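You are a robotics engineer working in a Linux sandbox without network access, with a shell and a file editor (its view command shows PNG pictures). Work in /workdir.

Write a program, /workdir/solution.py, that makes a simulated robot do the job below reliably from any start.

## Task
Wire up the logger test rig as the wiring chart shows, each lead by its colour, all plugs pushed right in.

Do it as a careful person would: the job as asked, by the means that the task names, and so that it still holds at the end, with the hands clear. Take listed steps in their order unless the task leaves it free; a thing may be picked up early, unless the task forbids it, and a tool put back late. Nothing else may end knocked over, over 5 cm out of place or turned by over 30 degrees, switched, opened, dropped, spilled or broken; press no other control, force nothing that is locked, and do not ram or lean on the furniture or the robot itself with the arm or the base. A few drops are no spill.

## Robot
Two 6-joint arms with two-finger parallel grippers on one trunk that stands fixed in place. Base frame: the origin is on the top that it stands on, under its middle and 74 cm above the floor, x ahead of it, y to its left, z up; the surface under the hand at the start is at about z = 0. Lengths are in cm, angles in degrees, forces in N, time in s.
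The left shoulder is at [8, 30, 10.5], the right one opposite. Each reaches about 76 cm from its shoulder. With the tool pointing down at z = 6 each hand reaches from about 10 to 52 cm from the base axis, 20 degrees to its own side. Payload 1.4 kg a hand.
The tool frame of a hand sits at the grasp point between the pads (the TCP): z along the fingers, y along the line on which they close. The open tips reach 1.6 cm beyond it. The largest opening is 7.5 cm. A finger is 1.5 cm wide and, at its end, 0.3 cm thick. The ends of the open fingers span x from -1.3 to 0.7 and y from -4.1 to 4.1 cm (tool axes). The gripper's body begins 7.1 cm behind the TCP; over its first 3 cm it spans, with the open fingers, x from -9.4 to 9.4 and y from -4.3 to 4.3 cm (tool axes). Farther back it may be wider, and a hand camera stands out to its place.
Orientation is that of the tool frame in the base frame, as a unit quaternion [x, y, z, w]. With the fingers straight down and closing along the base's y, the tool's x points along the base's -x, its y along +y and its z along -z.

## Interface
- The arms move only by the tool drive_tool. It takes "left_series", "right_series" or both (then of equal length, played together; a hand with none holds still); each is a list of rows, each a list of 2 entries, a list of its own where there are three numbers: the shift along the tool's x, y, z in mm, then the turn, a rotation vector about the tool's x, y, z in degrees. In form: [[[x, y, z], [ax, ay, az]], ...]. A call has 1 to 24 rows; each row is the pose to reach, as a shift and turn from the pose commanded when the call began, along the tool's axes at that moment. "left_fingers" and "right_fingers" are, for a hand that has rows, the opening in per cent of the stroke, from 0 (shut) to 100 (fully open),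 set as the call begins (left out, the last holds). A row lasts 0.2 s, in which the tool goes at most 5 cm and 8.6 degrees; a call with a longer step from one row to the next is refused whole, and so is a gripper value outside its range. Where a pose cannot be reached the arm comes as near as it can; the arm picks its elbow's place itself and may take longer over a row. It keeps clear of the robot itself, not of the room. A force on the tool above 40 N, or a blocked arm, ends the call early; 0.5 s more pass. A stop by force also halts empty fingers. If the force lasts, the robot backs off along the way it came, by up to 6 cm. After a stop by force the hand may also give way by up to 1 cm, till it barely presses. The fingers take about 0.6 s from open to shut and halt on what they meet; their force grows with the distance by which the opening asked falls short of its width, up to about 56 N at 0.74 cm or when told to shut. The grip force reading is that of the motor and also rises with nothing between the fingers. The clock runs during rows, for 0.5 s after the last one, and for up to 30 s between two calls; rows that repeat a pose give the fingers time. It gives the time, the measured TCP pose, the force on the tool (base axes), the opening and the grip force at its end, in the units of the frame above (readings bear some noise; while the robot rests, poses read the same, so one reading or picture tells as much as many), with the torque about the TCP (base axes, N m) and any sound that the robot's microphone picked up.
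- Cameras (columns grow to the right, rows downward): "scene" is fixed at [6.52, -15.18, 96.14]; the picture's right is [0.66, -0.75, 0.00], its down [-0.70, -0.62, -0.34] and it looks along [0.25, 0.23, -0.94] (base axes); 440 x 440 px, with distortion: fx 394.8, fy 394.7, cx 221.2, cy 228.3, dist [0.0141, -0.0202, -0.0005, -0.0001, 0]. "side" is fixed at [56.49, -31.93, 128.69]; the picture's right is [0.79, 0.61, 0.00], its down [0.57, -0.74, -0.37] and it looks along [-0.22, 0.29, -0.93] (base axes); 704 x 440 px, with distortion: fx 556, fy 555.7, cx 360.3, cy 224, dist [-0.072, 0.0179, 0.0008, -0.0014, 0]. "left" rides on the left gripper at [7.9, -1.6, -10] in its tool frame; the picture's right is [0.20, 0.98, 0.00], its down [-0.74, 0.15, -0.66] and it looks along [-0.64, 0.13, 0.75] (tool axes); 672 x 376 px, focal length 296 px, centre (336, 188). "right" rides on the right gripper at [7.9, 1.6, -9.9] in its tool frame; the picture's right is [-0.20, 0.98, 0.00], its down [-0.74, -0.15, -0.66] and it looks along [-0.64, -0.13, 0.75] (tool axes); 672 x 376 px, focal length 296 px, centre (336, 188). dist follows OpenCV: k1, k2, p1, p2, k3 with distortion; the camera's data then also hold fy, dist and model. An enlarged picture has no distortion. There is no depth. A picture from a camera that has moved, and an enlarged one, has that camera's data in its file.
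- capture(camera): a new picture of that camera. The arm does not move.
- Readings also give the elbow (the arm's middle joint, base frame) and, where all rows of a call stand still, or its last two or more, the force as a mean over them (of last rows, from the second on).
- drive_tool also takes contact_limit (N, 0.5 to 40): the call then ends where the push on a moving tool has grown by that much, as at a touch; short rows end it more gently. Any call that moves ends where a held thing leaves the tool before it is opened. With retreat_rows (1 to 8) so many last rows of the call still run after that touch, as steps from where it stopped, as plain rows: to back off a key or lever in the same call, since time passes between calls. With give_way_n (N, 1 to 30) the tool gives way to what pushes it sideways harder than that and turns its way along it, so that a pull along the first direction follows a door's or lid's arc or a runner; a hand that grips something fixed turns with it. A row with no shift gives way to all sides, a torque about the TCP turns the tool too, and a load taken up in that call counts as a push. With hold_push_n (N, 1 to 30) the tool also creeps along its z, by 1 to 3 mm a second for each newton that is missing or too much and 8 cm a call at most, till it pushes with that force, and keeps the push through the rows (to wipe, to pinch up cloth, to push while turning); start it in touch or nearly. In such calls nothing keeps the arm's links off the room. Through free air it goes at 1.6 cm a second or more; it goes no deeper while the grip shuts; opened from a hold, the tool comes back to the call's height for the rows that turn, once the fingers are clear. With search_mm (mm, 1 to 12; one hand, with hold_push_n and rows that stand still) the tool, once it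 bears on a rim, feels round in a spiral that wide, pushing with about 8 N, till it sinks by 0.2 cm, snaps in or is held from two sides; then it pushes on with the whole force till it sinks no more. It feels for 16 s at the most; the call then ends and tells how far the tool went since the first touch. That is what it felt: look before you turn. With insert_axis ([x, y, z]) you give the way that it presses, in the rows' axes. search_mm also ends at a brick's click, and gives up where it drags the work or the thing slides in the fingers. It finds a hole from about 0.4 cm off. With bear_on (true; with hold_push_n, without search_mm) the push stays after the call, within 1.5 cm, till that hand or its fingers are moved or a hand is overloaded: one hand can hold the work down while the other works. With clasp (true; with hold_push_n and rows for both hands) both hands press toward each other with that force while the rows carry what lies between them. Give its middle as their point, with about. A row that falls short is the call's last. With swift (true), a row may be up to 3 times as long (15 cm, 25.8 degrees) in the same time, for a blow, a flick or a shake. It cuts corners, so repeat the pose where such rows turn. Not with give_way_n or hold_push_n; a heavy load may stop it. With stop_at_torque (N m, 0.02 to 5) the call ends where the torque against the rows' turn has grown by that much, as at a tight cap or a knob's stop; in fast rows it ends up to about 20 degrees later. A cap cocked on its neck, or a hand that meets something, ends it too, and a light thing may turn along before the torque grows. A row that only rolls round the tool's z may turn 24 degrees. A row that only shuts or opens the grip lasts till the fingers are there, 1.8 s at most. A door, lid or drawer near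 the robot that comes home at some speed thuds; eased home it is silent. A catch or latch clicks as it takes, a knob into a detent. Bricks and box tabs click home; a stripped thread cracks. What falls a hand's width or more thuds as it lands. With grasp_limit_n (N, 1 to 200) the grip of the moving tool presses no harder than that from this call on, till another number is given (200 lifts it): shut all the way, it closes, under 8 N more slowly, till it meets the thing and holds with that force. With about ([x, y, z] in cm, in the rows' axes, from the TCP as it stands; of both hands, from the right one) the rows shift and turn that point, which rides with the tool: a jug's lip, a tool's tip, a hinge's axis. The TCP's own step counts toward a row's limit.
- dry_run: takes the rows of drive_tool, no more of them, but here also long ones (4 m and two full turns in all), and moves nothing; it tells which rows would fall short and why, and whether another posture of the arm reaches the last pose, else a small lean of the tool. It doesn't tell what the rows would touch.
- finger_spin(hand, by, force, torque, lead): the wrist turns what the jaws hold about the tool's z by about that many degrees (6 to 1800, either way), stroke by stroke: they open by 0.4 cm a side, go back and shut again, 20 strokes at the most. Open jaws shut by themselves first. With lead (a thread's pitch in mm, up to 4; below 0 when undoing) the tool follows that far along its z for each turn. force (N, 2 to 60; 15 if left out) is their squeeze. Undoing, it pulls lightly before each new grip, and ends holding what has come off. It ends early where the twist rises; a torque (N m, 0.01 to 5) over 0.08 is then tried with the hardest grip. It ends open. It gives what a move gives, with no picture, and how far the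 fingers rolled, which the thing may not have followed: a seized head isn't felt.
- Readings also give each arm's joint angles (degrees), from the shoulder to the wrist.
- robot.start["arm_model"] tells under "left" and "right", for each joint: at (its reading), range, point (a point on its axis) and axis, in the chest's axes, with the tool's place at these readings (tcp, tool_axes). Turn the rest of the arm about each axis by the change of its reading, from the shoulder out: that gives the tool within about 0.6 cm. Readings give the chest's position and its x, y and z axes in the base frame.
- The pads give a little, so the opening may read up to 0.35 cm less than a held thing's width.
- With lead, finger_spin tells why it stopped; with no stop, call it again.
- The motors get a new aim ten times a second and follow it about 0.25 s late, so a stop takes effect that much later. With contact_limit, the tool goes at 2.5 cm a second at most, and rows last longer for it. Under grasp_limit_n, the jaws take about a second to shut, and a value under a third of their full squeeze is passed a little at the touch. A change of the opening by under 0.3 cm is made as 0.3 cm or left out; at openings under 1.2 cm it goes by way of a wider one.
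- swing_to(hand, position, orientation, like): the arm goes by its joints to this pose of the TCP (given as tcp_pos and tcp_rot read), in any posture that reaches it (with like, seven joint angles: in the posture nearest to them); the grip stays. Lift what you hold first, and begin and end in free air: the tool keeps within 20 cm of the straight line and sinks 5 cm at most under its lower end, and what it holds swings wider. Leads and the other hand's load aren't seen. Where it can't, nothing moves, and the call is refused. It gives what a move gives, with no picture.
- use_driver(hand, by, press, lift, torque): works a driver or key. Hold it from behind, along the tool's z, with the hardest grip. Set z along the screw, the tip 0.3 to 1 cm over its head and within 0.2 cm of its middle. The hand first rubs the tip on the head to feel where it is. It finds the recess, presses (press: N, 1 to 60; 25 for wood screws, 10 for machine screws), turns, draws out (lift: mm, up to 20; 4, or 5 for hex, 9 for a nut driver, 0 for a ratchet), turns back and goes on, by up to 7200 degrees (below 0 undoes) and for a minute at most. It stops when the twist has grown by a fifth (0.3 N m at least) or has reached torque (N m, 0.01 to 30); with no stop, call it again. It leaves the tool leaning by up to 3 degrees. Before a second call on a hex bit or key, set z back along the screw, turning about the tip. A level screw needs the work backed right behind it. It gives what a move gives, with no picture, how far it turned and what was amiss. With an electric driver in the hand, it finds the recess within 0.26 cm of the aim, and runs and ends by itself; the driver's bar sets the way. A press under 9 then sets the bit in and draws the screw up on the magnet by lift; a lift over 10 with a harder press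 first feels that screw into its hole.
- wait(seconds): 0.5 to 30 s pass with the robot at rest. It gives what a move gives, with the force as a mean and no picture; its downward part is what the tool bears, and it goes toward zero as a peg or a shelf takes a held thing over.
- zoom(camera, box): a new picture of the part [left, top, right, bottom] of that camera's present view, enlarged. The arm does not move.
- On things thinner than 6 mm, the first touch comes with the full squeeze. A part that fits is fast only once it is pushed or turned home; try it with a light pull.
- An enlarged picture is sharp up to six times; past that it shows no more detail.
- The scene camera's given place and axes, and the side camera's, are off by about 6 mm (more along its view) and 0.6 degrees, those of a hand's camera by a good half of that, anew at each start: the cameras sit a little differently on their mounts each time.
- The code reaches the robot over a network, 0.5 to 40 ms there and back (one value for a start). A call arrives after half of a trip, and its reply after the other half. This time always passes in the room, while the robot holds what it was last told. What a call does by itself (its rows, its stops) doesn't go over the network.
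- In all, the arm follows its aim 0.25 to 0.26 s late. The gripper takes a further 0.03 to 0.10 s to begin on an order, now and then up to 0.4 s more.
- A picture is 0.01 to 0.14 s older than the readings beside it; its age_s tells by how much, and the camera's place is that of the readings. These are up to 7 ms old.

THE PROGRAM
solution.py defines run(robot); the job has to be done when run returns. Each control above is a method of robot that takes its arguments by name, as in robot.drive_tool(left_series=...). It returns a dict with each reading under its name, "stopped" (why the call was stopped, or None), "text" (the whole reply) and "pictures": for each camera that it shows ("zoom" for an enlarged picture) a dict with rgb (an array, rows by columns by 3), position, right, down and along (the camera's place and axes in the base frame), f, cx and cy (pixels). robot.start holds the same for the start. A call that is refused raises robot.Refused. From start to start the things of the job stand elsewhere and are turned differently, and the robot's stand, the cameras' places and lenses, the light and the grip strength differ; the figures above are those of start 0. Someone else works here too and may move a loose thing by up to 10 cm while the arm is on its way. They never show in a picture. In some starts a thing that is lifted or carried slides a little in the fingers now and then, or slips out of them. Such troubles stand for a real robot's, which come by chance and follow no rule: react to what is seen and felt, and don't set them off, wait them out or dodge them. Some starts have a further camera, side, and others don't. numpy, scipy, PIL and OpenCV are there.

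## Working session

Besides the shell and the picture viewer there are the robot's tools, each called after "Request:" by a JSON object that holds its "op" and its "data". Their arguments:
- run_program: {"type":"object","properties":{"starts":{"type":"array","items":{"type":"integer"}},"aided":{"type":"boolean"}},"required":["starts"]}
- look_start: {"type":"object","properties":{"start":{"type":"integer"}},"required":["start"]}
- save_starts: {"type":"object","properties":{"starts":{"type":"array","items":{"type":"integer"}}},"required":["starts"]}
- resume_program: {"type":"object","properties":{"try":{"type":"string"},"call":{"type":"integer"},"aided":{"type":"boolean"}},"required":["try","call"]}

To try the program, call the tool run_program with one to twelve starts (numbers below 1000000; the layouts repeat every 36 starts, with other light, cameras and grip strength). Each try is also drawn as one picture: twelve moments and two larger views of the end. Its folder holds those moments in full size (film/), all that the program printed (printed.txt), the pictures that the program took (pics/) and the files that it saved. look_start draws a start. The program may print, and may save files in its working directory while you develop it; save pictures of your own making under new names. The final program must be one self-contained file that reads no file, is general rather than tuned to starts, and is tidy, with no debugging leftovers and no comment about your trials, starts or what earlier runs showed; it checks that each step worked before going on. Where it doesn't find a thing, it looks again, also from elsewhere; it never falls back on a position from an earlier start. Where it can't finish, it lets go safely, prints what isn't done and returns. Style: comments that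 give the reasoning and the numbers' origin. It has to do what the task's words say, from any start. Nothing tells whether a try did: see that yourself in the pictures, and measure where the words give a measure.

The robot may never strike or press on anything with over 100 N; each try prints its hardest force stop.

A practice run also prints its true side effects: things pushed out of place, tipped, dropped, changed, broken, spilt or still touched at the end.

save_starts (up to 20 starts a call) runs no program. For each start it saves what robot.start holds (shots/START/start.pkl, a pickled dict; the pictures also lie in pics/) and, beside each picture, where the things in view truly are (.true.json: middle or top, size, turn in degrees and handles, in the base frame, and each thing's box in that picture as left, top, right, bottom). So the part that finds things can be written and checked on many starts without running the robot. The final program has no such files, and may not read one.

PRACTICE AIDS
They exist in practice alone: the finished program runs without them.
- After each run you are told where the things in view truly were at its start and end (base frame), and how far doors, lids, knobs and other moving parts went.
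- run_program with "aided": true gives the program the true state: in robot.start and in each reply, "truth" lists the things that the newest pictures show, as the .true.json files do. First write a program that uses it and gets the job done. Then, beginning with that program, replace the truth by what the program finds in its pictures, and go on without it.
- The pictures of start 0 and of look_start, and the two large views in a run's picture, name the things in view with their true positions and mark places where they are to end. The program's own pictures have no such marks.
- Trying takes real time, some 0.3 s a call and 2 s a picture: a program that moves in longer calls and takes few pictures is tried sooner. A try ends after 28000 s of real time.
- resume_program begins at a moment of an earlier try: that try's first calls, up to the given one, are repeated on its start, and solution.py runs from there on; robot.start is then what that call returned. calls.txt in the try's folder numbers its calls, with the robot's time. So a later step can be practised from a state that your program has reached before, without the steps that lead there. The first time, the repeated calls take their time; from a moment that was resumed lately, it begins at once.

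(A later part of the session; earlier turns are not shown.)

```bash
cd /workdir/dev; cat p6_job.py
```

```text
# ---------------------------------------------------------------------------------------------
# The job
# ---------------------------------------------------------------------------------------------

SAFE_Z = 12.5       # with the tool this high, the fingers and a held plug pass over the rig
CARRY_Z = 7.5       # a plug carried this high passes over those in the sockets, and over their leads
NEAREST_X = -3.5    # no nearer to the rig with an upright hand, or its toe meets the chart behind
WIDE_OPEN = 7.5     # clears the hand camera's view


class Job:
    def __init__(self, robot):
        self.robot = robot
        self.mishaps = (Trouble, robot.Refused)
        self.filled = set()     # sockets with a plug in them
        self.home = set()       # those whose plug was seen to be right in
        self.arms = [Arm(robot, name, self.filled) for name in HANDS]
        self.arm = None         # the one at work; the other waits at the side
        self.held = None        # pose of the held plug in the tool's frame
        self.trail = []         # the tool's poses since it gripped a loose plug
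        self.places = {}        # colour: its loose plugs, as last seen
        self.looped = set()     # leads whose plugs changed sides on the way to their sockets
        self.doubted = []       # things that looked like plugs from afar only
        self.tried = []         # (socket, where its plug lay, the grip) for each time a hand went for one
        self.failures = collections.Counter()       # colour: failed steps since one of its plugs went in
        self.snags = []         # where a held plug was meant to be when a lead held the hand back

    # -- getting about

    def use(self, arm):
        if self.arm is not arm:
            self.park()
            self.arm = arm
        return arm

    def park(self):
        if self.arm:
            self.travel(self.arm.base @ pose([27, 36 * self.arm.side, 17], tool_axes(0, 10)))
        self.arm = None

    def travel(self, target, opening=None):
        """Takes the empty hand to a pose by way of a safe height."""
        tool = self.arm.tool
        ends = [shifted(T, [0, 0, SAFE_Z - T[2, 3]]) for T in (tool, target) if T[2, 3] < SAFE_Z]
        self.arm.move(*ends, target, opening=opening)

    def nearer_arms(self, y):
        return sorted(self.arms, key=lambda arm: -arm.side * (y - arm.base[1, 3]))

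    def look_at(self, point, width, back=2.5, aside=0, height=SAFE_Z, arms=None):
        """A whole picture and one `width` cm wide of a point, with the hand `back` behind and `aside` of it.

        Gives None if no arm gets there.
        """
        position = [min(point[0] - back, NEAREST_X), point[1] + aside, height]
        # The camera looks past the fingertips at the bench under them; it sees farther ahead by leaning.
        tilt = int(np.clip(1.6 * (point[0] - position[0]), 4, 30))
        for arm in arms or self.nearer_arms(point[1]):
            target = arm.leaning(position, tilt=tilt)
            if target is not None:
                self.use(arm)
                self.travel(target, WIDE_OPEN)
                whole, enlarged = arm.look(), arm.zoom(np.array(point), width)
                enlarged.T = whole.T @ inv(whole.read) @ enlarged.read      # as the landmarks tell it
                return whole, enlarged
        return None

    # -- looking round

    def find_rig(self, arm, other):
        """Looks along the rig's front from high up, from several places if need be."""
        arm.errors[Arm.BASE] = other.errors[Arm.BASE]
        arm.move(shifted(arm.tool, [-4, 0, 3]))
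        middle = 3 * bool(other.calibration.count)
        for x, y, z in ((-16, 7, 20), (-18, 0, 18), (-20, 14, 18), (-13, 3, 21), (-24, 7, 18)):
            target = arm.leaning([x, middle + y * arm.side, z], tilt=25)
            if target is not None:
                arm.swing(target)
                view = arm.look()
                if arm.calibration.count:
                    return view
        raise Trouble('the rig was not found')

    def survey(self):
        """Each arm learns its errors from views of the rig, and sees the leads on its half meanwhile."""
        sightings = {colour: [] for colour in CHART}
        for arm, other in (self.arms, self.arms[::-1]):
            views = [self.find_rig(self.use(arm), other)]
            # Near and far, turned and upright: that tells the joints' offsets from the camera's.
            for x, y, z, yaw, tilt in ((-10, 10, 8, -20, 35), (-9, 16, 8, 25, 35), (-14, 8, 16, 0, 4),
                                       (-24, 8, 16, 0, 8), (-24, 28, 16, 0, 8), (-14, 28, 16, 0, 4)):
                target = arm.leaning([x, 3 + y * arm.side, z], yaw * arm.side, tilt)
                if target is not None:
                    with contextlib.suppress(*self.mishaps):        # a view from short of the place serves too
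                        arm.move(target)
                    views.append(arm.look(1.5))
            for view in views:
                view.T = arm.camera_of(view)
            arm.wood = np.median([wood for wood in map(wood_colour, views) if wood is not None], axis=0)
            for view in views[-4:]:
                for score, colour, plug in spot_plugs(view, list(CHART)):
                    sightings[colour].append((score + 0.5 * surroundings(view, plug), plug))
        self.places = {colour: [plug for _, plug in distinct(seen)[:2]] for colour, seen in sightings.items()}
        note('places', {c: [np.round(p[:2, 3]).tolist() for p in v] for c, v in self.places.items()})

    def find(self, colour):
        """A lead's loose plugs: looks where they should be, from several sides, then all over the bench."""
        wanted = len(set(CHART[colour]) - self.filled)
        hints = [middle_of(plug) for plug in self.places[colour] if not times_at(plug, self.doubted)]
        hints += [[-6, SOCKETS[socket], BODY_FLAT] for socket in CHART[colour] if socket in self.filled or not hints]
        last = np.mean(hints, axis=0)
        others = sorted(itertools.product((1, -9, -19, -28), (-40, -25, -10, 6, 22, 38), [BODY_FLAT]),
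                        key=lambda place: np.linalg.norm(place - last))
        looks = [(last, aside) for aside in (0, 9, -9)] + [(place, 0) for place in others]

        def doubt(plug):
            """Far from where it should be, only a plug in full view is believed: spacers look much alike."""
            gap = np.linalg.norm(hints - middle_of(plug), axis=1).min()
            return 0.15 * times_at(plug, self.doubted) + np.interp(gap, [10, 18], [0, 0.35])

        sightings = []
        for count, (place, aside) in enumerate(looks):
            for view in self.look_at(place, 32, 4, aside, 15) or ():
                sightings += [(merit - doubt(plug), plug) for merit, plug in lying_plugs(view, colour)]
            note('find', colour, [(round(float(m), 2), np.round(p[:2, 3], 1).tolist()) for m, p in distinct(sightings)[:4]])
            # The longer the search, the more it pays to take a close look at something half hidden.
            least = np.interp(count, [0, 2, len(looks) - 2, len(looks) - 1], [1.15, 1.0, 0.95, 0.5])
            found = [plug for merit, plug in distinct(sightings)[:wanted] if merit > least]
            # A plug that hides will come out when the other end of its lead is lifted.
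            if len(found) == wanted or (found and count >= 2):
                return found
        raise Trouble('no loose plug was seen')

    def study(self, colour, guess, arms):
        """Looks at a loose plug from both sides, from above and from behind. Gives its pose and the leads round it."""
        pairs = []
        for arm in arms:
            if len(pairs) < 3:
                seen = (self.look_at(middle_of(guess), 20, back, aside * arm.side, 15, [arm])
                        for back, aside in ((4, 0), (4, 9), (13, 0), (4, -9), (13, 9), (4, 15)))
                pairs = max(pairs, list(itertools.islice(filter(None, seen), 4)), key=len)
        views = [view for _, view in pairs]
        plug, edges = locate(views, colour, guess)
        cable = max((cable_share(view, colour, plug) for view in views), default=0)
        note('study', colour, middle_of(plug), heading(plug), float(plug[2, 0]), edges, cable, view=views, plug=plug)
        if edges < 0.5 or cable < 0.4 or times_at(plug, map(in_socket, self.filled)):
            self.doubted.append(guess)
            raise Trouble('the plug was not where it had been seen')
        return plug, Clutter([whole for whole, _ in pairs], plug, colour, self.filled)

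    # -- picking up and putting down

    def plan(self, plug, socket, clutter):
        """How to fetch a plug: the arm, the grip, the tool's pose in it, and the way down to it.

        What has failed at this place counts against a grip, and so does shifting a plug again and again.
        """
        failed = [grip for _, place, grip in self.tried if apart(place, plug) < 1.2]
        shifts = sum(grip.kind != 'plugging' for wanted, _, grip in self.tried if wanted == socket)

        def cost(grip):
            tool = grip.on(plug, clutter.bend)
            return (grip.cost + max(clutter.intrusion(shifted(tool, [0, 0, up]), grip.opening) for up in (0, PERCH))
                    + sum(0.6 * (grip.kind == old.kind) + 0.3 * (grip.back == old.back) + 0.2 * (grip.roll == old.roll)
                          for old in failed)
                    + 0.4 * shifts * (grip.kind != 'plugging')
                    + 3 * (grip.kind == 'cable' and middle_of(plug)[2] > 1.2))       # its cable is not on the bench

        arms = self.nearer_arms((plug[1, 3] + SOCKETS[socket]) / 2)
        takers = [arm for arm in arms if serves(arm, socket)]
        tips = [[x, 0, FINGER[0, 0]] for x in (FINGER[0, 1], FINGER_REAR)]
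        for grip in sorted(GRIPS, key=cost):
            tool = grip.on(plug, clutter.bend)
            perch = shifted(tool, [0, 0, PERCH])
            if clearance([tool, perch], grip.opening, self.filled) > 0.2:
                for arm in takers if grip.kind == 'plugging' else arms:
                    way = arm.reaches(tool) and clutter.way_out(arm, perch, 0, tips)
                    if way:
                        note('plan', socket, arm.name, grip.kind, np.array(grip[2:]), clutter.bend, 'cost', float(cost(grip)), float(cost(GRIPS[0])))
                        self.tried.append((socket, plug, grip))
                        return arm, grip, tool, way[::-1]
        raise Trouble('the plug lies where no hand gets at it')

    def take_hold(self, colour, plug, grip, tool, entry):
        """Closes the fingers on a loose plug.

        They come in shut and open only just above it, so that no lead that runs overhead gets between them.
        """
        arm = self.arm
        self.travel(entry, opening=0)
        arm.move(shifted(tool, [0, 0, PERCH]), step=1.0)
        arm.fingers(grip.opening)
        # On their way the fingers may have brushed its lead and shifted it.
        view = arm.zoom(middle_of(plug), 7)
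        seen, edges = fit_plug([view], plug, [0.1, 0.3, 0.05, 20, 1, 4], 0.25)
        note('perch', edges, colour_share(view, colour, plug), difference(seen, plug), view=view, plug=seen)
        if edges > 0.65:
            tool, plug = tool @ pose([0, tool[:3, 1] @ (middle_of(seen) - middle_of(plug)), 0]), seen
        elif colour_share(view, colour, plug) < 0.2:
            raise Trouble('the plug has moved')
        if arm.settle(shifted(tool, [0, 0, PERCH]), 0.2) > 1 or arm.settle(tool, 0.2) > 0.7:
            raise Trouble('something holds the hand off')
        squeeze, least, most = 200, *HELD_WIDTHS        # other widths mean nothing, or something else as well
        if grip.kind == 'cable':        # it lies so low that the tips have to touch the bench; held gently, it reads 0.2
            arm.follow([shifted(tool, [0, 0, -down]) for down in (0.3, 0.6, 0.6)])
            squeeze, least, most = 12, 0.06, 0.9
        with contextlib.suppress(Trouble):      # a thing that rolls between the pads is reported as lost
            arm.fingers(0, squeeze)
        note('closed', arm.opening, (arm.reply['stopped'] or '')[30:50], difference(arm.tool, tool)[:3], np.array(arm.strain))
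        if not least < arm.opening < most:
            raise Trouble('the fingers did not close on the plug alone')
        self.held, self.trail = pinched(inv(arm.tool) @ plug, arm.opening), [tool]

    def haul(self, *ends, most=2):
        """Moves the held plug 2.5 cm at a time, and stops if its lead or another has caught.

        The arm gives about 1 cm to 1.5 N, so it lags long before it would pull a plug out.
        """
        for T in route(self.arm.goal, ends, 2.5, 15):
            lag = self.arm.move(T, step=1.3)
            if lag > 0.7:
                note('lag', float(lag), T[:3, 3])
            if lag > most:
                self.snags.append(T @ self.held)
                raise Caught('a lead has caught')
            self.trail.append(T)

    def snagging(self, tools):
        """How much a way with the held plug is like those on which a lead has caught: up to 1 for each."""
        return sum(max(1 - min(apart(T @ self.held, snag) for T in tools) / 4, 0) for snag in self.snags)

    def let_go(self):
        self.trail = []
        self.arm.fingers(OPENING - 0.3)
        try:
            self.arm.move(self.arm.tool @ pose([0, 0, -5]), step=1.0)
        except Trouble:     # the arm is folded up too far for that
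            self.arm.move(shifted(self.arm.tool, [1, 0, 4]), step=1.0)

    def move_aside(self, plug, socket, clutter):
        """Draws the held plug along under the other leads to a better place, turning it toward the rig."""
        start, flat = shifted(self.trail[0], [0, 0, 0.5]), lying(middle_of(plug), heading(plug))
        takers = [arm for arm in self.arms if serves(arm, socket)]

        def way_to(goal):
            return route(start, [goal @ inv(flat) @ start], 1.5, 12)

        def cost(goal):
            usual, way = GRIPS[0].on(goal), way_to(goal)
            return (clutter.intrusion(usual, OPENING + 1) + max(1.5 - clearance([usual], OPENING, self.filled), 0)
                    + 0.5 * max(clutter.intrusion(T, HELD_WIDTHS[1]) for T in way) + 2 * self.snagging(way)
                    + 0.07 * apart(goal, plug) + 0.006 * abs(heading(goal)) + 0.02 * abs(goal[1, 3] - SOCKETS[socket])
                    + (0 if any(arm.reaches(usual) for arm in takers) else 3 + 0.2 * abs(goal[1, 3] - SOCKETS[socket])))

        goals = [lying(middle_of(plug) + [*by, 0], kept * heading(plug))
                 for by in itertools.product(np.arange(-9, 10, 1.5), repeat=2) if 2.5 < np.hypot(*by) < 9.1
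                 for kept in (0, 0.5, 1)]
        for goal in sorted(goals, key=cost):
            way = way_to(goal)
            if (keeps_off_rig([start, *way], apply(self.held, [[PIN_LENGTH, 0, 0]]))
                    and clearance(way, HELD_WIDTHS[1], self.filled) > 0 and all(map(self.arm.reaches, way[::-3]))):
< truncated lines 264-290 >
...ef tip(self, socket):
        """Where the held plug's pin ends, counted from the middle of a socket's mouth."""
        return apply(self.arm.tool @ self.held, [PIN_LENGTH, 0, 0]) - mouth(socket)

    def lead_pin(self, socket, roll, rows):
        """Leads the pin's tip through rows of (depth, left, up, push)."""
        poses = [tool_for(self.held, shifted(in_socket(socket, depth), [0, left, up]), roll) for depth, left, up, _ in rows]
        self.arm.follow(poses, [row[3] for row in rows], mouth(socket))
        return self.tip(socket)

    def carry(self, socket, clutter):
        """Lifts the held plug out from among the leads, and brings it before a socket. Gives the hand's roll."""
        arm = self.arm
        axis = apply(self.held, [[x, 0, 0] for x in (PIN_LENGTH, 0, -BODY_LENGTH / 2)])
        way = clutter.way_out(arm, self.trail[0], arm.opening, axis, itertools.product((0, 1.5, 3), (0, 1.5, -1.5, 3, -3)))
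        if way is None:
            raise Trouble('there is no way out for the plug')
        self.haul(shifted(way[0], [0, 0, 0.5]), way[-1])
        self.check_grip()
        roll = socket_roll(arm, self.held, socket)
        if roll is None:
            raise Trouble('the plug sits askew in the fingers')
        note('room', clearance([tool_for(self.held, in_socket(socket), roll)], arm.opening), roll)
        target, ends = tool_for(self.held, in_socket(socket, -1.6), roll), []
        for T in (arm.tool, target):        # both ends of the trip along the rig keep 1.5 cm from it
            points = apply(T, hand_points(HELD_WIDTHS[1]))
            front = max(points[points[:, 2] < T[2, 3] + 4, 0].max(), (T @ self.held)[0, 3] + PIN_LENGTH)
            ends.append(shifted(T, [min(-1.5 - front, 0), 0, CARRY_Z - (T @ self.held)[2, 3]]))
        try:
            self.haul(*ends, target)
        except Caught:      # a lead that has got round the fingers slides off them high over the rig's front
            high = [shifted(T, [3.5, 0, SAFE_Z - CARRY_Z]) for T in ends]
            note('high', all(map(arm.reaches, high)))
            if not all(map(arm.reaches, high)):
                raise
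            self.haul(ends[0], *high, ends[1], target)
        return roll

    def enter(self, socket, roll):
        """Gets the pin into the hole, which takes it from 0.2 cm off at most.

        Straight at it first, then feeling round in a spiral, then about points round the aim.
        """
        arm = self.arm
        straight = [(-0.3, 0, 0, 0), (-0.1, 0, 0, 1), (0.1, 0, 0, 2)]
        spiral = [(min(0.15 * k - 0.3, 0.15), 0.025 * k * np.cos(k), 0.025 * k * np.sin(k), min(0.5 * k, 1.5))
                  for k in range(22)]
        aims = [(0, 0)] * 3 + [(0, 0.25), (0, -0.25), (0.25, 0), (-0.25, 0)]
        for count, aim in enumerate(aims):
            arm.look(0.6)
            self.check_grip()
            arm.settle(tool_for(self.held, shifted(in_socket(socket, -0.55), [0, *aim]), roll))
            rows = np.array((spiral if count > 1 else straight) + [(0.3, 0, 0, 3)] * 2) + [0, *aim, 0]
            depth, left, up = self.lead_pin(socket, roll, rows)
            note('tap', socket, np.array([depth, left, up]), np.array(arm.strain))
            # On the rim the tip stays at -0.1; in the hole it runs freely to 0.3, and 7 N take it to 0.8.
            if 0.08 < depth < 0.7:
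                depth, *aside = self.lead_pin(socket, roll, [(0.5, left, up, 5), (0.7, left, up, 7), (0.7, left, up, 7)])
                note('in', depth, np.array(aside))
                if depth > 0.5 and np.hypot(aside[0] - left, aside[1] - up) < 0.3:
                    return
            self.lead_pin(socket, roll, [(0, left, up, 0), (-0.4, left, up, -1), (-0.8, 0, 0, -1), (-1.2, 0, 0, 0)])
        raise Trouble(f'the pin did not find {socket}')

    def push_home(self, socket, roll):
        """Pushes harder each time till the plug snaps in, which takes about 14 N. Gives whether it did.

        Each push eases off within its call: one that lasts would read as a blocked arm.
        """
        left, up = np.clip(self.tip(socket)[1:], -0.15, 0.15)

        def push(*steps):
            depth = min(self.tip(socket)[0] + 0.3, SEATED)
            with contextlib.suppress(Trouble):      # whatever stopped it, the look afterwards tells
                self.lead_pin(socket, roll, [(depth, left, up, force) for force in steps])
            note('push', steps, self.tip(socket), self.arm.heard, self.arm.reply['stopped'] or '')

        for most in (14, 16, 18):
            push(9, most - 3, most, most, most - 4, 8)
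            snapped = 'snap' in self.arm.heard
            # Deeper than 1.42 the plug is home already, or it slides in the fingers, or the whole rig gives way.
            if snapped or self.tip(socket)[0] > 1.42 or self.arm.opening < HELD_WIDTHS[0]:
                break
        if snapped:     # the snap comes 0.1 before the end
            push(11, 14, 14, 10, 8)
        elif most > 14 or self.tip(socket)[0] > 1.6:
            for arm in self.arms:
                arm.calibration.loosen()
        push(6, 3, 1, 0)
        return snapped

    def plug_in(self, socket, roll):
        """Puts the held plug into the socket before it, and lets go."""
        self.enter(socket, roll)
        self.filled.add(socket)     # whatever happens from here on, a look at the socket comes next
        # A pin that has wedged stops 0.5 short and needs a new grip. Deeper than that, a lead lies between.
        if not self.push_home(socket, roll) and (self.tip(socket)[0] > 0.92 or np.abs(self.arm.strain).max() > 1):
            self.pull_out(socket, roll)
            raise Trouble('a lead has caught on the pin')
        self.let_go()

    def pull_out(self, socket, roll):
        """Pulls harder each time till the held plug comes out of its socket, which takes 5 to 8 N."""
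        for most in (5, 8, 11):
            pulls = [(0.8, 0, 0, -most / 2), (0.7, 0, 0, -most), (0.6, 0, 0, -most), (-0.5, 0, 0, -2)]
            depth = self.lead_pin(socket, roll, pulls + [(-1.6, 0, 0, 0)] * 2)[0]
            note('pull', most, float(depth), self.arm.heard, self.arm.opening)
            if depth < -0.5:
                return
        raise Trouble('the plug does not come out')

    def inspect(self, socket):
        """Looks down on a socket, and notes whether its plug is in it and right in. Gives the plug's depth."""
        guesses = [in_socket(socket, SEATED - out) for out in (0, 0.35, 0.7, 1.05)]
        fits = [(0, 0)]
        for aside in (0, 7, -7):
            for view in (self.look_at(middle_of(guesses[0]), 9, 2, aside) or ())[1:]:
                plug, edges = best_fit([view], guesses, [0.25, 0.04, 0.005, 20, 0.1, 1.5])
                share = colour_share(view, COLOUR_OF[socket], plug)
                note('inspect', socket, float(plug[0, 3] + PIN_LENGTH), edges, share, view=view, plug=plug)
                fits.append((edges * (share > 0.4), plug[0, 3] + PIN_LENGTH))
            edges = max(fits)[0]
            depth = np.mean([seen for agreement, seen in fits if agreement > edges - 0.1])
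            if edges > 0.7 and depth > SEATED:      # one view is good to 0.04; in doubt, more are taken
                break
        self.filled.discard(socket)
        self.home.discard(socket)
        if edges > 0.55:
            self.filled.add(socket)
            if depth > 1.235:       # plugs that are home read 1.32, those that have only just snapped 1.2
                self.home.add(socket)
        return depth

    def grip_plugged(self, socket, depth):
        """Grips a plug in a socket, well back. Gives the hand's roll."""
        self.held = inv(grip_pose(pose(), 38, 2.1))
        for arm in self.nearer_arms(SOCKETS[socket]):
            roll = socket_roll(arm, self.held, socket)
            if roll is not None:
                tool = tool_for(self.held, in_socket(socket, min(depth, SEATED)), roll)
                self.use(arm)
                self.travel(tool @ pose([0, 0, -3]), OPENING - 0.3)
                arm.move(tool, step=1.0)
                arm.settle(tool)
                arm.fingers(0)
                return roll
        raise Trouble(f'no arm reaches {socket}')

    def untangle(self, socket):
        """Unplugs a half-wired lead, draws it up out of the others, lays it on top of them and plugs it in again.

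        The lead is 40 cm long. To get that high, the hand has to lean back till its fingers are level.
        """
        colour, y, other = COLOUR_OF[socket], SOCKETS[socket], SOCKETS[OTHER_END[socket]]
        roll = self.grip_plugged(socket, SEATED)
        target = tool_for(self.held, in_socket(socket, -1.6), roll)
        above = shifted(target, [0, 0, 4])
        # The loose end is to land beyond the other leads, and toward its own socket.
        for x, share in itertools.product((-19, -16, -13), (1, 0.7, 0.4)):
            landing = y + share * (other - y)
            way = [above, *(pose(position, tool_axes(0, tilt)) for position, tilt in (
                ([-8, y, 25], 75), ([-11, y, 51], 100), ([x, landing, 48], 100),
                ([x, landing, 38], 85), ([x + 2, y, 20], 55))), above]
            if all(map(self.arm.reaches, route(target, way, 8, 30))):
                break
        else:
            raise Trouble('the arm cannot lift the lead clear')
        note('untangle', socket, x, share)
        self.home.discard(socket)
        self.pull_out(socket, roll)
        self.trail = [shifted(target, [-2, 0, 0])]
        try:
            self.haul(*way, target, most=4)     # 6 N, a little less than pulls other plugs out
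            self.places[colour] = [lying([x, landing], 0)]
        except Caught:
            note('knotted')
            self.arm.move(*self.trail[:0:-1], target, step=1.5)
        del self.trail[1:]
        self.filled.discard(socket)
        self.looped.discard(colour)
        self.plug_in(socket, roll)

    # -- the whole

    def moves(self):
        """The loose plugs, each with a socket for it, as (colour, plug, socket), the best to go on with first."""
        plugs, legs = {}, []
        for colour, sockets in CHART.items():
            loose = self.places[colour][:len(set(sockets) - self.filled)]
            plugs.update({Site(colour, *np.round(plug[:2, 3], 1), round(heading(plug))): plug for plug in loose})
            legs += [Leg(socket, loose[0][1, 3] if loose else SOCKETS[OTHER_END[socket]], colour in self.looped)
                     for socket in sockets if socket in self.filled]
        return [(site.colour, plugs[site], socket) for site, socket in next_move(plugs, legs)]

    def place_plug(self, colour):
        """Takes one of a lead's loose plugs to its socket, or, if it lies badly, to a better place."""
        self.places[colour] = self.find(colour)
        _, guess, socket = next(move for move in self.moves() if move[0] == colour)
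        others = [other for other in self.places[colour] if other is not guess]
        arms = sorted(self.nearer_arms(guess[1, 3]), key=lambda arm: not (arm.reaches(grip_pose(guess)) and serves(arm, socket)))
        plug, clutter = self.study(colour, guess, arms)
        arm, grip, tool, way = self.plan(plug, socket, clutter)
        self.use(arm)
        self.take_hold(colour, plug, grip, tool, way[0])
        clutter.part(way, 0)
        clutter.part([way[-1], tool], arm.opening)
        if grip.kind != 'plugging':
            self.places[colour] = others + [self.move_aside(plug, socket, clutter)]
            return
        self.plug_in(socket, self.carry(socket, clutter))
        first = SOCKETS[OTHER_END[socket]]
        if OTHER_END[socket] in self.filled and (plug[1, 3] - first) * (SOCKETS[socket] - first) < 0:
            self.looped.add(colour)
        self.places[colour], self.failures[colour] = others, 0

    def advance(self, colour):
        """Does the next thing that a lead needs."""
        plugged = [socket for socket in CHART[colour] if socket in self.filled]
        unchecked = [socket for socket in plugged if socket not in self.home]
        for socket in unchecked:
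            depth = self.inspect(socket)
            if socket in self.filled - self.home:
                self.push_home(socket, self.grip_plugged(socket, depth))
                self.let_go()
            elif OTHER_END[socket] not in self.filled:      # the lead has drawn its other plug along
                self.places[colour] = self.find(colour)
        if unchecked:
            return
        if plugged and self.failures[colour] >= 2:
            self.failures[colour] = -1      # it gets three tries before the next time
            self.untangle(plugged[0])
        else:
            self.place_plug(colour)

    def attempt(self, step, subject):
        """Does a step. If it fails, a held plug goes back the way it came, and the hand comes up empty."""
        try:
            step(subject)
        except self.mishaps as trouble:
            note('TROUBLE', subject, trouble)
            self.failures[subject] += 1
            with contextlib.suppress(*self.mishaps):
                if self.trail and self.arm.opening > 0.06:
                    self.arm.move(*self.trail[::-1], step=1.5)
            with contextlib.suppress(*self.mishaps):
                if self.arm and (self.trail or self.arm.tool[2, 3] < SAFE_Z - 1):
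                    self.let_go()

    def wire(self):
        """Goes on till each lead is done or has had 12 steps, of which it needs 4 if all goes well."""
        steps = collections.Counter()
        while True:
            # First what has just been pushed in is checked, then leads are sought whose place is unknown.
            urgent = [COLOUR_OF[socket] for socket in SOCKETS if socket in self.filled - self.home]
            urgent += [colour for colour in CHART if not self.places[colour] and not steps[colour]]
            queue = [colour for colour in urgent + [colour for colour, _, _ in self.moves()] + list(CHART)
                     if steps[colour] < 12 and not self.home >= set(CHART[colour])]
            if not queue:
                return
            steps[queue[0]] += 1
            self.attempt(self.advance, queue[0])

    def run(self):
        self.survey()
        for _ in range(3):
            self.wire()
            # Work on later leads may have pulled at earlier ones, so every socket is checked again.
            for socket in SOCKETS:
                self.attempt(self.inspect, socket)
            note('round', len(self.home))
            if len(self.home) == len(SOCKETS):
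                break


def run(robot):
    job = Job(robot)
    try:
        job.run()
    except job.mishaps as trouble:
        print(f'Stopped: {trouble}.')
    with contextlib.suppress(*job.mishaps):
        job.park()
    missing = [f'the {COLOUR_OF[socket]} plug in {socket}' for socket in SOCKETS if socket not in job.home]
    print('Not done: ' + ', '.join(missing) + '.' if missing else 'All 14 plugs are right in.')
```

```bash
cd /workdir/dev; sed -n 258,295p p6_job.py; cat switch.py rec.py
```

```text
                 for by in itertools.product(np.arange(-9, 10, 1.5), repeat=2) if 2.5 < np.hypot(*by) < 9.1
                 for kept in (0, 0.5, 1)]
        for goal in sorted(goals, key=cost):
            way = way_to(goal)
            if (keeps_off_rig([start, *way], apply(self.held, [[PIN_LENGTH, 0, 0]]))
                    and clearance(way, HELD_WIDTHS[1], self.filled) > 0 and all(map(self.arm.reaches, way[::-3]))):
                note('aside', middle_of(goal), heading(goal), float(cost(goal)))
                self.haul(start, way[-1], shifted(way[-1], [0, 0, -0.45]))
                self.let_go()
                return goal
        raise Trouble('there is no better place for the plug')

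    def check_grip(self):
        """Measures how the plug sits between the fingers, in which it may slide and tip."""
        arm = self.arm
        if not HELD_WIDTHS[0] < arm.opening < HELD_WIDTHS[1]:
            raise Trouble('the plug has slipped')
        view = arm.zoom(middle_of(arm.tool @ self.held), 6)
        tool = view.T @ inv(arm.camera_on_tool)
        last = tool @ pinched(self.held, arm.opening)
        ahead, up = last[:3, 0], np.cross(tool[:3, 1], last[:3, 0])
        guesses = [pose(middle_of(last) + ahead * slid + up * sunk, rot(tool[:3, 1] * tipped) @ last[:3, :3])
                   @ pose([BODY_LENGTH / 2, 0, 0])
                   for tipped, slid, sunk in itertools.product((0, 10, -10, 22, -22), (0, 0.5, -0.5), (0, 0.25, -0.25))]
        plug, edges = best_fit([view], guesses, [0.3, 0.1, 0.2, 20, 5, 1.5])
        note('grip', edges, difference(plug, tool @ self.held), view=view, plug=plug)
        if edges < 0.55:
            raise Trouble('the plug is not seen clearly in the fingers')
        self.held = inv(tool) @ plug

    # -- plugging in

    def tip(self, socket):
        """Where the held plug's pin ends, counted from the middle of a socket's mouth."""
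        return apply(self.arm.tool @ self.held, [PIN_LENGTH, 0, 0]) - mouth(socket)

    def lead_pin(self, socket, roll, rows):
        """Leads the pin's tip through rows of (depth, left, up, push)."""
class _Switch(BaseException): pass
_old=_run
def _run(robot):
    import gc
    try: _old(robot)
    except _Switch as e:
        robot.log[N:]=[]
        job=[o for o in gc.get_objects() if type(o).__name__=='Job'][0]
        exec(open('/workdir/dev/new_src.py').read(),globals()); globals()['_vinit']=View.__init__; View.__init__=_v
        job.__class__=Job; job.mishaps=(Trouble,robot.Refused); job.failures=collections.Counter()
        for k in('snags','doubted'): job.__dict__.setdefault(k,[])
        job.tried=[(s,p,Grip(*g)) for s,p,g in job.tried]
        for a in job.arms:
            a.__class__=Arm; a.limits[2,0]=18; c=a.calibration; c.__class__=Calibration; a.__dict__.setdefault('margin',0)
            if not hasattr(c,'count'): c.count=len(c.sightings); c.prior=Arm.USUAL,np.diag(Arm.SPREAD**-2.0); c.fit(c.sightings,(.15,))
        note('SWITCH'); exec(CODE); job.survey=lambda:None; globals()['Job']=lambda r:job; run(robot)
_run2=run
def run(robot):
    import pickle
    D=pickle.load(open('/workdir/runs/%s/log.pkl'%RUN,'rb'))
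    class Fake:
        start,Refused,n,switched=D['start'],robot.Refused,0,False
        def __getattr__(s,name):
            def call(**kw):
                if Fake.n==N and not Fake.switched: Fake.switched=True; raise _Switch()
                Fake.n+=1
                if Fake.n>N:
                    if Fake.n>N+MORE: raise SystemError('enough')
                    return getattr(robot,name)(**kw)
                nm,k,r=D['log'][Fake.n-1]
                assert nm==name,('mismatch',Fake.n,nm,name)
                if isinstance(r,str): raise robot.Refused(r)
                return dict(r,pictures={c:dict(p,rgb=cv2.imdecode(p['rgb'],1)) for c,p in r['pictures'].items()})
            return call
    _run2(Fake())


# ---- development only: records every call
np.set_printoptions(precision=2,suppress=True,linewidth=170)
_NOTES=[]; _LINES=[]
def note(*a,view=None,plug=None):
    n=len(_REC.log); _LINES.append('%d '%n+' '.join('%.2f'%x if isinstance(x,float) else str(x) for x in a))
    open('notes.txt','a').write(_LINES[-1]+'\n')
    for v in ([] if view is None else view if isinstance(view,list) else [view]): _NOTES.append((v.n,a[0],v.T,plug))
class _Rec:
    def __init__(s, robot):
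        s._r, s.start, s.Refused, s.log, s.views = robot, robot.start, robot.Refused, [], []
    def __getattr__(s, name):
        def call(**kw):
            try:
                r = getattr(s._r, name)(**kw)
            except s.Refused as e:
                s.log.append((name, kw, 'refused: %s' % e)); raise
            q=dict(r); q['pictures']={c:dict(p,rgb=cv2.imencode('.png',np.ascontiguousarray(p['rgb']))[1]) for c,p in r.get('pictures',{}).items()}
            s.log.append((name, kw, q))
            return r
        return call
_run = run
_VS={}; _vinit=View.__init__
def _v(self,picture,arm):
    _vinit(self,picture,arm); self.n=len(_REC.log); _VS[len(_REC.log)]=dict(T=self.T,hand=arm.name,wood=arm.wood,errors=arm.errors,lash=arm.lash,joints=arm.joints,opening=arm.opening,filled=set(arm.filled))
View.__init__=_v
def run(robot):
    import pickle, traceback
    rec = _Rec(robot)
    globals()['_REC'] = rec
    try:
        _run(rec)
    except Exception:
        print(traceback.format_exc()[-900:])
    finally:
        import resource; note('memory',resource.getrusage(resource.RUSAGE_SELF).ru_maxrss//1000,'cpu',resource.getrusage(resource.RUSAGE_SELF).ru_utime)
        pickle.dump(dict(start=robot.start, log=rec.log, notes=_NOTES, views=_VS), open('log.pkl', 'wb'))
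        open('notes.txt','w').write('\n'.join(_LINES)+'\n')
```

```bash
cd /workdir/dev; cat p1_base.py p2_arm.py
```

```text
import collections
import contextlib
import copy
import functools
import itertools

import cv2
import numpy as np
from scipy import ndimage
from scipy.spatial import KDTree
from scipy.spatial.transform import Rotation

# ---------------------------------------------------------------------------------------------
# The things of the job. Lengths are in cm; the sizes were measured in hand-camera pictures.
# ---------------------------------------------------------------------------------------------

# All places are given in the rig's frame: x into the sockets, y to the left along their row, z up
# from the bench, with the origin under the logger's middle socket.
# Sockets are 3.4 apart within a unit and 5.8 across units.
SOCKETS = {
    'SUPPLY PWR': 28.6, 'SUPPLY GND': 25.2, 'SENSOR SDA': 19.4, 'SENSOR SCL': 16.0,
    'LOGGER PWR': 10.2, 'LOGGER GND': 6.8, 'LOGGER SDA': 3.4, 'LOGGER SCL': 0.0,
    'LOGGER TX': -3.4, 'LOGGER RX': -6.8, 'LOGGER PPS': -10.2,
    'RECEIVER TX': -16.0, 'RECEIVER RX': -19.4, 'RECEIVER PPS': -22.8}
SOCKET_Z = 4.6
RIG_BOX = np.array([[-0.05, -25.3, 0], [10, 31.1, 8.3]])      # the four units; their base plate is 0.5 wider
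SCREWS_Y = (21.3, 14.1, 12.1, -12.1, -14.1, -24.7)   # lower corners of the three dark fronts
SCREW_Z = 1.4
LANDMARKS = np.array([[0, y, SOCKET_Z] for y in SOCKETS.values()] + [[-0.025, y, SCREW_Z] for y in SCREWS_Y])

# The wiring chart that stands behind the rig, line by line.
CHART = {
    'red': ('SUPPLY PWR', 'LOGGER PWR'),
    'black': ('SUPPLY GND', 'LOGGER GND'),
    'blue': ('SENSOR SDA', 'LOGGER SDA'),
    'yellow': ('SENSOR SCL', 'LOGGER SCL'),
    'green': ('LOGGER TX', 'RECEIVER RX'),
    'orange': ('LOGGER RX', 'RECEIVER TX'),
    'white': ('LOGGER PPS', 'RECEIVER PPS')}
COLOUR_OF = {socket: colour for colour, sockets in CHART.items() for socket in sockets}
OTHER_END = {one: other for sockets in CHART.values() for one, other in (sockets, sockets[::-1])}

HANDS = ('left', 'right')


class Trouble(Exception):
    """A step did not work out. The job then tidies up, looks again and tries anew."""


class Caught(Trouble):
    """A lead holds the hand back."""


# ---------------------------------------------------------------------------------------------
# Geometry. Poses are 4 x 4 matrices.
# ---------------------------------------------------------------------------------------------

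def rot(vector):
    """Rotation matrix of a rotation vector in degrees."""
    return cv2.Rodrigues(np.radians(np.asarray(vector, float)))[0]


def rotvec(matrix):
    return Rotation.from_matrix(matrix).as_rotvec(degrees=True)


def pose(position=(0, 0, 0), rotation=np.eye(3)):
    T = np.eye(4)
    T[:3, :3], T[:3, 3] = rotation, position
    return T


def inv(T):
    return pose(-T[:3, :3].T @ T[:3, 3], T[:3, :3].T)


def apply(T, points):
    return np.asarray(points, float) @ T[:3, :3].T + T[:3, 3]


def shifted(T, by):
    return pose(T[:3, 3] + by, T[:3, :3])


def nudge(values):
    """The pose of a shift (cm) and a rotation vector (degrees)."""
    return pose(values[:3], rot(values[3:]))


def difference(A, B):
    """Shift and rotation vector, in the axes that both are given in, that take pose B to pose A."""
    return np.r_[A[:3, 3] - B[:3, 3], rotvec(A[:3, :3] @ B[:3, :3].T)]


def heading(T):
    """Direction of a frame's x axis seen from above, in degrees."""
    return np.degrees(np.arctan2(T[1, 0], T[0, 0]))


def wrap(angle):
    return (angle + 180) % 360 - 180


def route(start, ends, step, turn):
    """Poses along straight lines through `ends`, at most `step` cm and `turn` degrees apart."""
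    path = [start]
    for end in ends:
        start, way = path[-1], difference(end, path[-1])
        count = int(max(np.linalg.norm(way[:3]) / step, np.linalg.norm(way[3:]) / turn)) + 1
        path += [pose(start[:3, 3] + way[:3] * k / count, rot(way[3:] * k / count) @ start[:3, :3])
                 for k in range(1, count + 1)]
    return path[1:]


def tool_axes(yaw, tilt):
    """Fingers down, closing across the heading `yaw`, their tips leaning ahead by `tilt`."""
    return rot([0, 0, yaw]) @ rot([0, -tilt, 0]) @ np.diag([-1.0, 1.0, -1.0])


class View:
    """One hand-camera picture, with the arm's state and the best estimate of where it was taken."""

    def __init__(self, picture, arm):
        self.rgb = np.ascontiguousarray(picture['rgb'])
        self.arm, self.joints, self.opening, self.filled = arm, arm.joints, arm.opening, set(arm.filled)
        self.f = picture['f']
        # The given centre counts from the picture's corner, arrays count from its first pixel's middle.
        self.centre = np.array([picture['cx'], picture['cy']]) - 0.5
        axes = np.stack([picture['right'], picture['down'], picture['along']], axis=1)
        self.read = pose(picture['position'], Rotation.from_matrix(axes).as_matrix())
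        self.lash = arm.lash
        self.T = arm.camera_of(self)

    def shares(self):
        return paint_shares(self.rgb, self.arm.wood)

    def tones(self):
        """The square root evens out the edges of dark and of bright things."""
        return cv2.GaussianBlur(np.sqrt(self.rgb.astype(np.float32)), (0, 0), 0.8)

    def blind(self):
        return blind(self)

    def project(self, points, T=None):
        local = apply(inv(self.T if T is None else T), points)
        return local[..., :2] / np.maximum(local[..., 2:], 0.5) * self.f + self.centre

    def rays(self, pixels):
        pixels = np.asarray(pixels, float)
        return np.concatenate([(pixels - self.centre) / self.f, np.ones_like(pixels[..., :1])], -1) @ self.T[:3, :3].T

    def slopes(self, points):
        """How the points' pixels move per cm that the points move: an array of 2 x 3 matrices."""
        local = apply(inv(self.T), points)
        J = np.zeros((len(local), 2, 3))
        J[:, 0, 0] = J[:, 1, 1] = 1
        J[:, :, 2] = -local[:, :2] / local[:, 2:]
        return (J * (self.f / local[:, 2])[:, None, None]) @ self.T[:3, :3].T

    def inside(self, pixels, margin=0):
        size = np.array(self.rgb.shape[1::-1])
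        return ((pixels >= margin) & (pixels <= size - 1 - margin)).all(axis=-1)

    def flatten(self, image, origin, across, down, size):
        """The picture as it would look printed on the plane origin + column * across + row * down."""
        K = np.array([[self.f, 0, self.centre[0]], [0, self.f, self.centre[1]], [0, 0, 1]])
        H = K @ self.T[:3, :3].T @ np.stack([across, down, origin - self.T[:3, 3]], axis=1)
        flat = cv2.warpPerspective(image, H, size, flags=cv2.INTER_LINEAR | cv2.WARP_INVERSE_MAP)
        columns, rows = np.meshgrid(np.arange(size[0]), np.arange(size[1]))
        flat[H[2, 0] * columns + H[2, 1] * rows + H[2, 2] < 1] = 0      # behind the camera
        return flat


# ---------------------------------------------------------------------------------------------
# The arms
# ---------------------------------------------------------------------------------------------

class Arm:
    """Kinematics and motion of one arm, in true poses rather than in those that the motors read.

    `errors` holds what lies between the two, and is fitted to pictures by Calibration.
    """
    JOINTS = [0, 1, 3, 4, 5, 6]     # the readings list seven joints, of which the third is fixed
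    BASE, OFFSETS, SAG, MOUNT = slice(0, 6), slice(6, 12), slice(12, 15), slice(15, 21)
    # BASE: the robot's place (cm) and turn (degrees) in the rig's frame. OFFSETS: of each joint
    # (degrees). SAG: of the three lifting joints (degrees per N m). MOUNT: the camera's shift and
    # turn on the hand. The spreads follow the robot's data sheet.
    USUAL = np.r_[-45, np.zeros(11), 0.04, 0.07, 0.25, np.zeros(6)]
    SPREAD = np.r_[50, 50, 0.6, 1.0, 1.0, 20, 0.1, 1.0, 1.0, 2.0, 2.0, 2.0, 0.02, 0.03, 0.1,
                   0.25, 0.25, 0.4, 0.35, 0.35, 0.35]
    # Measured on the arm: free play of the first joint to either side (degrees), how far each joint
    # trails its command through friction (degrees), and the joints' stiffness (N m per radian).
    LASH = 0.16
    FRICTION = np.array([0.2, 0.42, 0.4, 0.35, 0.3, 0.25])
    STIFFNESS = np.array([80, 80, 80, 10, 10, 10])
    TRIM = np.array([0, -0.1, -0.15, 0, 0, 0])      # first guess of what offsets the droop (degrees)
    STRAIN = np.array([2, 2, 2, 5, 5, 5])           # how far some 6 N at the fingertips bend the joints

    def __init__(self, robot, name, filled):
        self.robot, self.name = robot, name
        self.filled = filled        # the job's set of sockets with a plug in them: these look different
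        self.side = 1 if name == 'left' else -1
        model, chest = robot.start['arm_model'][name], np.array(robot.start['chest position'])
        self.zero = np.array(model['at'])[self.JOINTS]
        self.limits = np.array(model['range'])[self.JOINTS] + [1.2, -1.2]      # room for trim and friction
        self.limits[2, 0] = 18      # the arm is at full stretch with its elbow at 14, and must not fold over there
        self.points = np.array(model['point'])[self.JOINTS] + chest
        axes = np.array(model['axis'])[self.JOINTS]
        self.axes = axes / np.linalg.norm(axes, axis=1, keepdims=True)
        tool = Rotation.from_matrix(np.array(model['tool_axes']).T).as_matrix()
        self.tool_at_zero = pose(np.array(model['tcp']) + chest, tool)
        self.errors = self.USUAL.copy()
        self.trim, self.strain, self.margin = self.TRIM.copy(), 0, 0
        self.calibration, self.wood = Calibration(self), None
        self.joints, self.lash = self.zero, 0.0
        self.take(robot.start)
        self.aim = self.read        # the pose last commanded, on which the next rows build
        self.meant = self.joints    # the joint readings that were meant by it
        self.lens = View(robot.start['pictures'][name], self)
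        self.mount = inv(self.read) @ self.lens.read

    def take(self, reply):
        name, before = self.name, self.joints
        self.reply = reply
        self.opening = reply[name + '_width']
        # The joints are given to 0.1 degrees only; the tool's pose, given to 0.01 cm, sharpens them.
        read = pose(reply[name + '_tcp_pos'], Rotation.from_quat(reply[name + '_tcp_rot']).as_matrix())
        joints = np.array(reply[name + '_joint angles'])[self.JOINTS]
        now, J = self.jacobian(joints)
        weights = 1 / np.repeat([0.012, 0.06], 3)
        J, miss = weights[:, None] * J, weights * difference(read, now)
        self.joints = joints + np.linalg.solve(J.T @ J + np.eye(6) / 0.04 ** 2, J.T @ miss)
        self.read = self.chain(self.joints)[0]
        self.lash = float(np.clip(self.lash + before[0] - self.joints[0], -self.LASH, self.LASH))

    # -- kinematics

    def chain(self, joints):
        """The tool's pose in the base frame, and each joint's axis and a point on it."""
        T, axes, points = np.eye(4), [], []
        for axis, point, angle in zip(self.axes, self.points, joints - self.zero):
            axes.append(T[:3, :3] @ axis)
            points.append(T[:3, :3] @ point + T[:3, 3])
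            R = rot(axis * angle)
            T = T @ pose(point - R @ point, R)
        return T @ self.tool_at_zero, np.array(axes), np.array(points)

    def jacobian(self, joints):
        """The tool's pose, and its shift (cm) and turn (degrees) per degree of each joint."""
        T, axes, points = self.chain(joints)
        return T, np.hstack([np.radians(np.cross(axes, T[:3, 3] - points)), axes]).T

    def gravity(self, joints):
        """Torque of the arm's own weight on the three lifting joints (N m).

        The masses (kg) of upper arm, forearm and hand are rough: the sag per N m is fitted.
        """
        T, axes, points = self.chain(joints)
        loads = [((points[1] + points[2]) / 2, 1.2), ((points[2] + points[3]) / 2, 1.0),
                 (0.7 * points[4] + 0.3 * T[:3, 3], 1.2)]
        levers = [sum(mass * (middle - points[j]) for middle, mass in loads[j - 1:]) for j in (1, 2, 3)]
        return 0.0981 * np.cross(axes[1:4], levers)[:, 2] * -1

    def true_joints(self, joints, lash):
        return joints + self.errors[self.OFFSETS] + np.r_[lash, self.errors[self.SAG] * self.gravity(joints), 0, 0]

    @property
    def base(self):
        return nudge(self.errors[self.BASE])

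    @property
    def tool(self):
        return self.base @ self.chain(self.true_joints(self.joints, self.lash))[0]

    @property
    def goal(self):
        return self.base @ self.chain(self.true_joints(self.meant, self.lash))[0]

    @property
    def camera_on_tool(self):
        return self.mount @ nudge(self.errors[self.MOUNT])

    def camera_of(self, view):
        hand = self.base @ self.chain(self.true_joints(view.joints, view.lash))[0]
        return hand @ inv(self.chain(view.joints)[0]) @ view.read @ nudge(self.errors[self.MOUNT])

    def solve(self, T, joints=None):
        """The joint readings at which the tool truly is at T, and what they miss it by.

        The miss is in cm, with 8 degrees counting as 1 cm. Out of reach, the tool comes as near as it can.
        """
        joints = np.clip(self.joints if joints is None else joints, *self.limits.T)
        goal, weights = inv(self.base) @ T, np.repeat([1, 1 / 8], 3)
        for _ in range(50):
            now, J = self.jacobian(self.true_joints(joints, self.lash))
            J, miss = weights[:, None] * J, weights * difference(goal, now)
            # A joint that is drawn against its limit leaves the work to the others. Large misses damp the steps.
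            pull = J.T @ miss
            J = J * np.where(pull < 0, joints > self.limits[:, 0], joints < self.limits[:, 1])
            step = np.linalg.solve(J.T @ J + (2e-5 + 1e-3 * np.linalg.norm(miss)) * np.eye(6), J.T @ miss)
            joints, before = np.clip(joints + step * 25 / max(25, np.abs(step).max()), *self.limits.T), joints
            if np.abs(joints - before).max() < 0.003:
                break
        return joints, np.linalg.norm(miss)

    def crowding(self, joints):
        """The outward shift that keeps the hand off the arm's own foot, which is 10.5 high; mostly zero.

        The robot stops where the camera comes within 9.7 cm of it or the fingers' root within 15.5.
        Both get 0.7 cm more here, and more again each time the robot stops all the same.
        """
        away = apply(self.chain(joints)[0], [self.mount[:3, 3], [-6, 0, -5.6]]) - self.points[0] * [1, 1, 0]
        needed = np.sqrt(np.maximum(np.square(np.add([10.4, 16.2], self.margin)) - np.maximum(away[:, 2] - 10.5, 0) ** 2, 0))
        shares = np.maximum(needed / np.hypot(away[:, 0], away[:, 1]) - 1, 0)
        return self.base[:3, :2] @ (shares @ away[:, :2])

    def reaches(self, T):
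        """Whether the arm gets to a pose with something to spare at every joint."""
        joints, miss = self.solve(T, self.zero)
        spare = min((joints - self.limits[:, 0]).min(), (self.limits[:, 1] - joints).min())
        return miss < 0.05 and spare > 0.8 and not self.crowding(joints).any()

    def leaning(self, position, yaw=0, tilt=4):
        """The most upright pose at this place, from `tilt` on, that the arm reaches; else None."""
        poses = (pose(position, tool_axes(yaw, t)) for t in range(tilt, 50, 4))
        return next(filter(self.reaches, poses), None)

    def yielding(self, joints, push, point):
        """How far the joints give when the hand pushes with `push` N along x at a point."""
        T, J = self.jacobian(joints)
        force = self.base[0, :3] * push
        moment = np.cross(apply(inv(self.base), point) - T[:3, 3], force)
        return np.degrees((np.degrees(J[:3].T @ force) + J[3:].T @ moment) / 100 / self.STIFFNESS)

    # -- senses and motion

    def look(self, within=1.0):
        """A whole picture. The landmarks in it refine the arm's errors and tell the first joint's play."""
        view = View(self.robot.capture(camera=self.name)['pictures'][self.name], self)
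        if self.calibration.add(view, within):
            self.lash = float(np.clip(self.lash + view.play[0], -2 * self.LASH, 2 * self.LASH))
        return view

    def zoom(self, point, width):
        """An enlarged picture that is `width` cm wide at the point."""
        camera = self.tool @ self.camera_on_tool
        size = np.array(self.lens.rgb.shape[1::-1])
        half = size / 2 * np.clip(width * self.lens.f / np.linalg.norm(point - camera[:3, 3]) / size[0], 1 / 6, 1)
        middle = np.clip(self.lens.project(point, camera), half, size - half)
        box = [int(v) for v in np.r_[middle - half, middle + half]]
        return View(self.robot.zoom(camera=self.name, box=box)['pictures']['zoom'], self)

    def play(self, poses, opening=None, squeeze=200):
        """Commands these poses of the base frame, one a row, and notes what was heard meanwhile."""
        options = {} if opening is None else {self.name + '_fingers': float(opening / 7.5 * 100), 'grasp_limit_n': squeeze}
        poses, self.heard = route(self.aim, poses, 4.8, 8.3), ''      # a row's limits: 5 cm, 8.6 degrees
        for first in range(0, len(poses), 24):      # 24 rows fit in a call
            part = poses[first:first + 24]
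            local = [inv(self.aim) @ T for T in part]
            rows = [[(10 * T[:3, 3]).tolist(), rotvec(T[:3, :3]).tolist()] for T in local]
            self.take(self.robot.drive_tool(**{self.name + '_series': rows}, **options))
            self.heard += str(self.reply.get('heard', ''))
            if self.reply['stopped'] or 'out of reach' in self.reply['text']:
                self.aim, self.meant = self.read, self.joints
                self.margin = min(self.margin + 0.5 * ("robot's body" in self.reply['text']), 2)
                raise Trouble(self.reply['stopped'] or 'a pose was out of reach')
            self.aim = part[-1]

    def follow(self, poses, pushes=None, point=None, opening=None):
        """Takes the tool through true poses, one a row, pushing along x at `point` with `pushes` N.

        Each joint is commanded ahead by its friction, and by what the push will bend it back.
        """
        joints, lash, lead, commands, misses = self.joints, self.lash, np.zeros(6), [], []
        for k, T in enumerate(poses):
            before, (joints, miss) = joints, self.solve(T, joints)
            if self.crowding(joints).any():
                joints, miss = self.solve(shifted(T, self.crowding(joints)), joints)
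            misses.append(miss)
            way = np.tanh((joints - before) / 0.04)
            lead = lead * (1 - np.abs(way)) + way * self.FRICTION
            lash = lash * (1 - abs(way[0])) - way[0] * self.LASH
            goal = joints + [self.lash - lash, 0, 0, 0, 0, 0]
            bend = 0 if pushes is None else self.yielding(goal, pushes[k], point)
            commands.append(self.chain(goal + self.trim + self.strain + lead + bend)[0])
        if max(misses) > 1:
            note('MISS', float(max(misses)), float(misses[-1]), poses[int(np.argmax(misses))][:3, 3])
        if max(misses) > 3:
            raise Trouble('the way leads out of reach')
        self.meant = joints
        self.play(commands, opening)
        return goal - self.joints

    def move(self, *targets, step=3.0, opening=None, strain=0):
        """Goes through true poses in straight lines, `step` cm a row. Gives how far it ends from the last (cm)."""
        self.strain = strain
        miss = self.follow(route(self.goal, targets, step, 6) + [targets[-1]], opening=opening)
        lag = np.linalg.norm(difference(self.tool, self.goal)[:3])
        if lag < 0.5 and not np.any(strain):       # nothing holds the hand back, so the miss tells of the droop
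            self.trim = np.clip(self.trim + 0.2 * np.clip(miss, -0.4, 0.4), -0.6, 0.6)
        return lag

    def settle(self, T, within=0.12):
        """Gets to within about a millimetre of a pose: each try scatters by that much.

        Where a lead holds the hand off, the joints are commanded beyond the pose, till the next plain move.
        """
        for _ in range(5):
            lag = self.move(T, step=0.5, strain=self.strain)
            if lag < within or (lag > 1 and np.any(self.strain)):       # a lead would have given way
                break
            if lag > 0.3:
                self.strain = np.clip(self.strain + 0.8 * (self.meant - self.joints), -self.STRAIN, self.STRAIN)
        return lag

    def fingers(self, opening, squeeze=200):
        """Sets the opening (cm) and the hardest squeeze (N); 200 means no limit."""
        self.play([self.aim] * 3, opening, squeeze)

    def swing(self, T):
        """Goes to a true pose by the joints. Unlike rows, this sets the command to a known pose."""
        self.meant = self.solve(T, self.zero)[0]
        self.aim = self.chain(self.meant)[0]
        self.take(self.robot.swing_to(hand=self.name, position=self.aim[:3, 3].tolist(),
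                                      orientation=Rotation.from_matrix(self.aim[:3, :3]).as_quat().tolist()))
```

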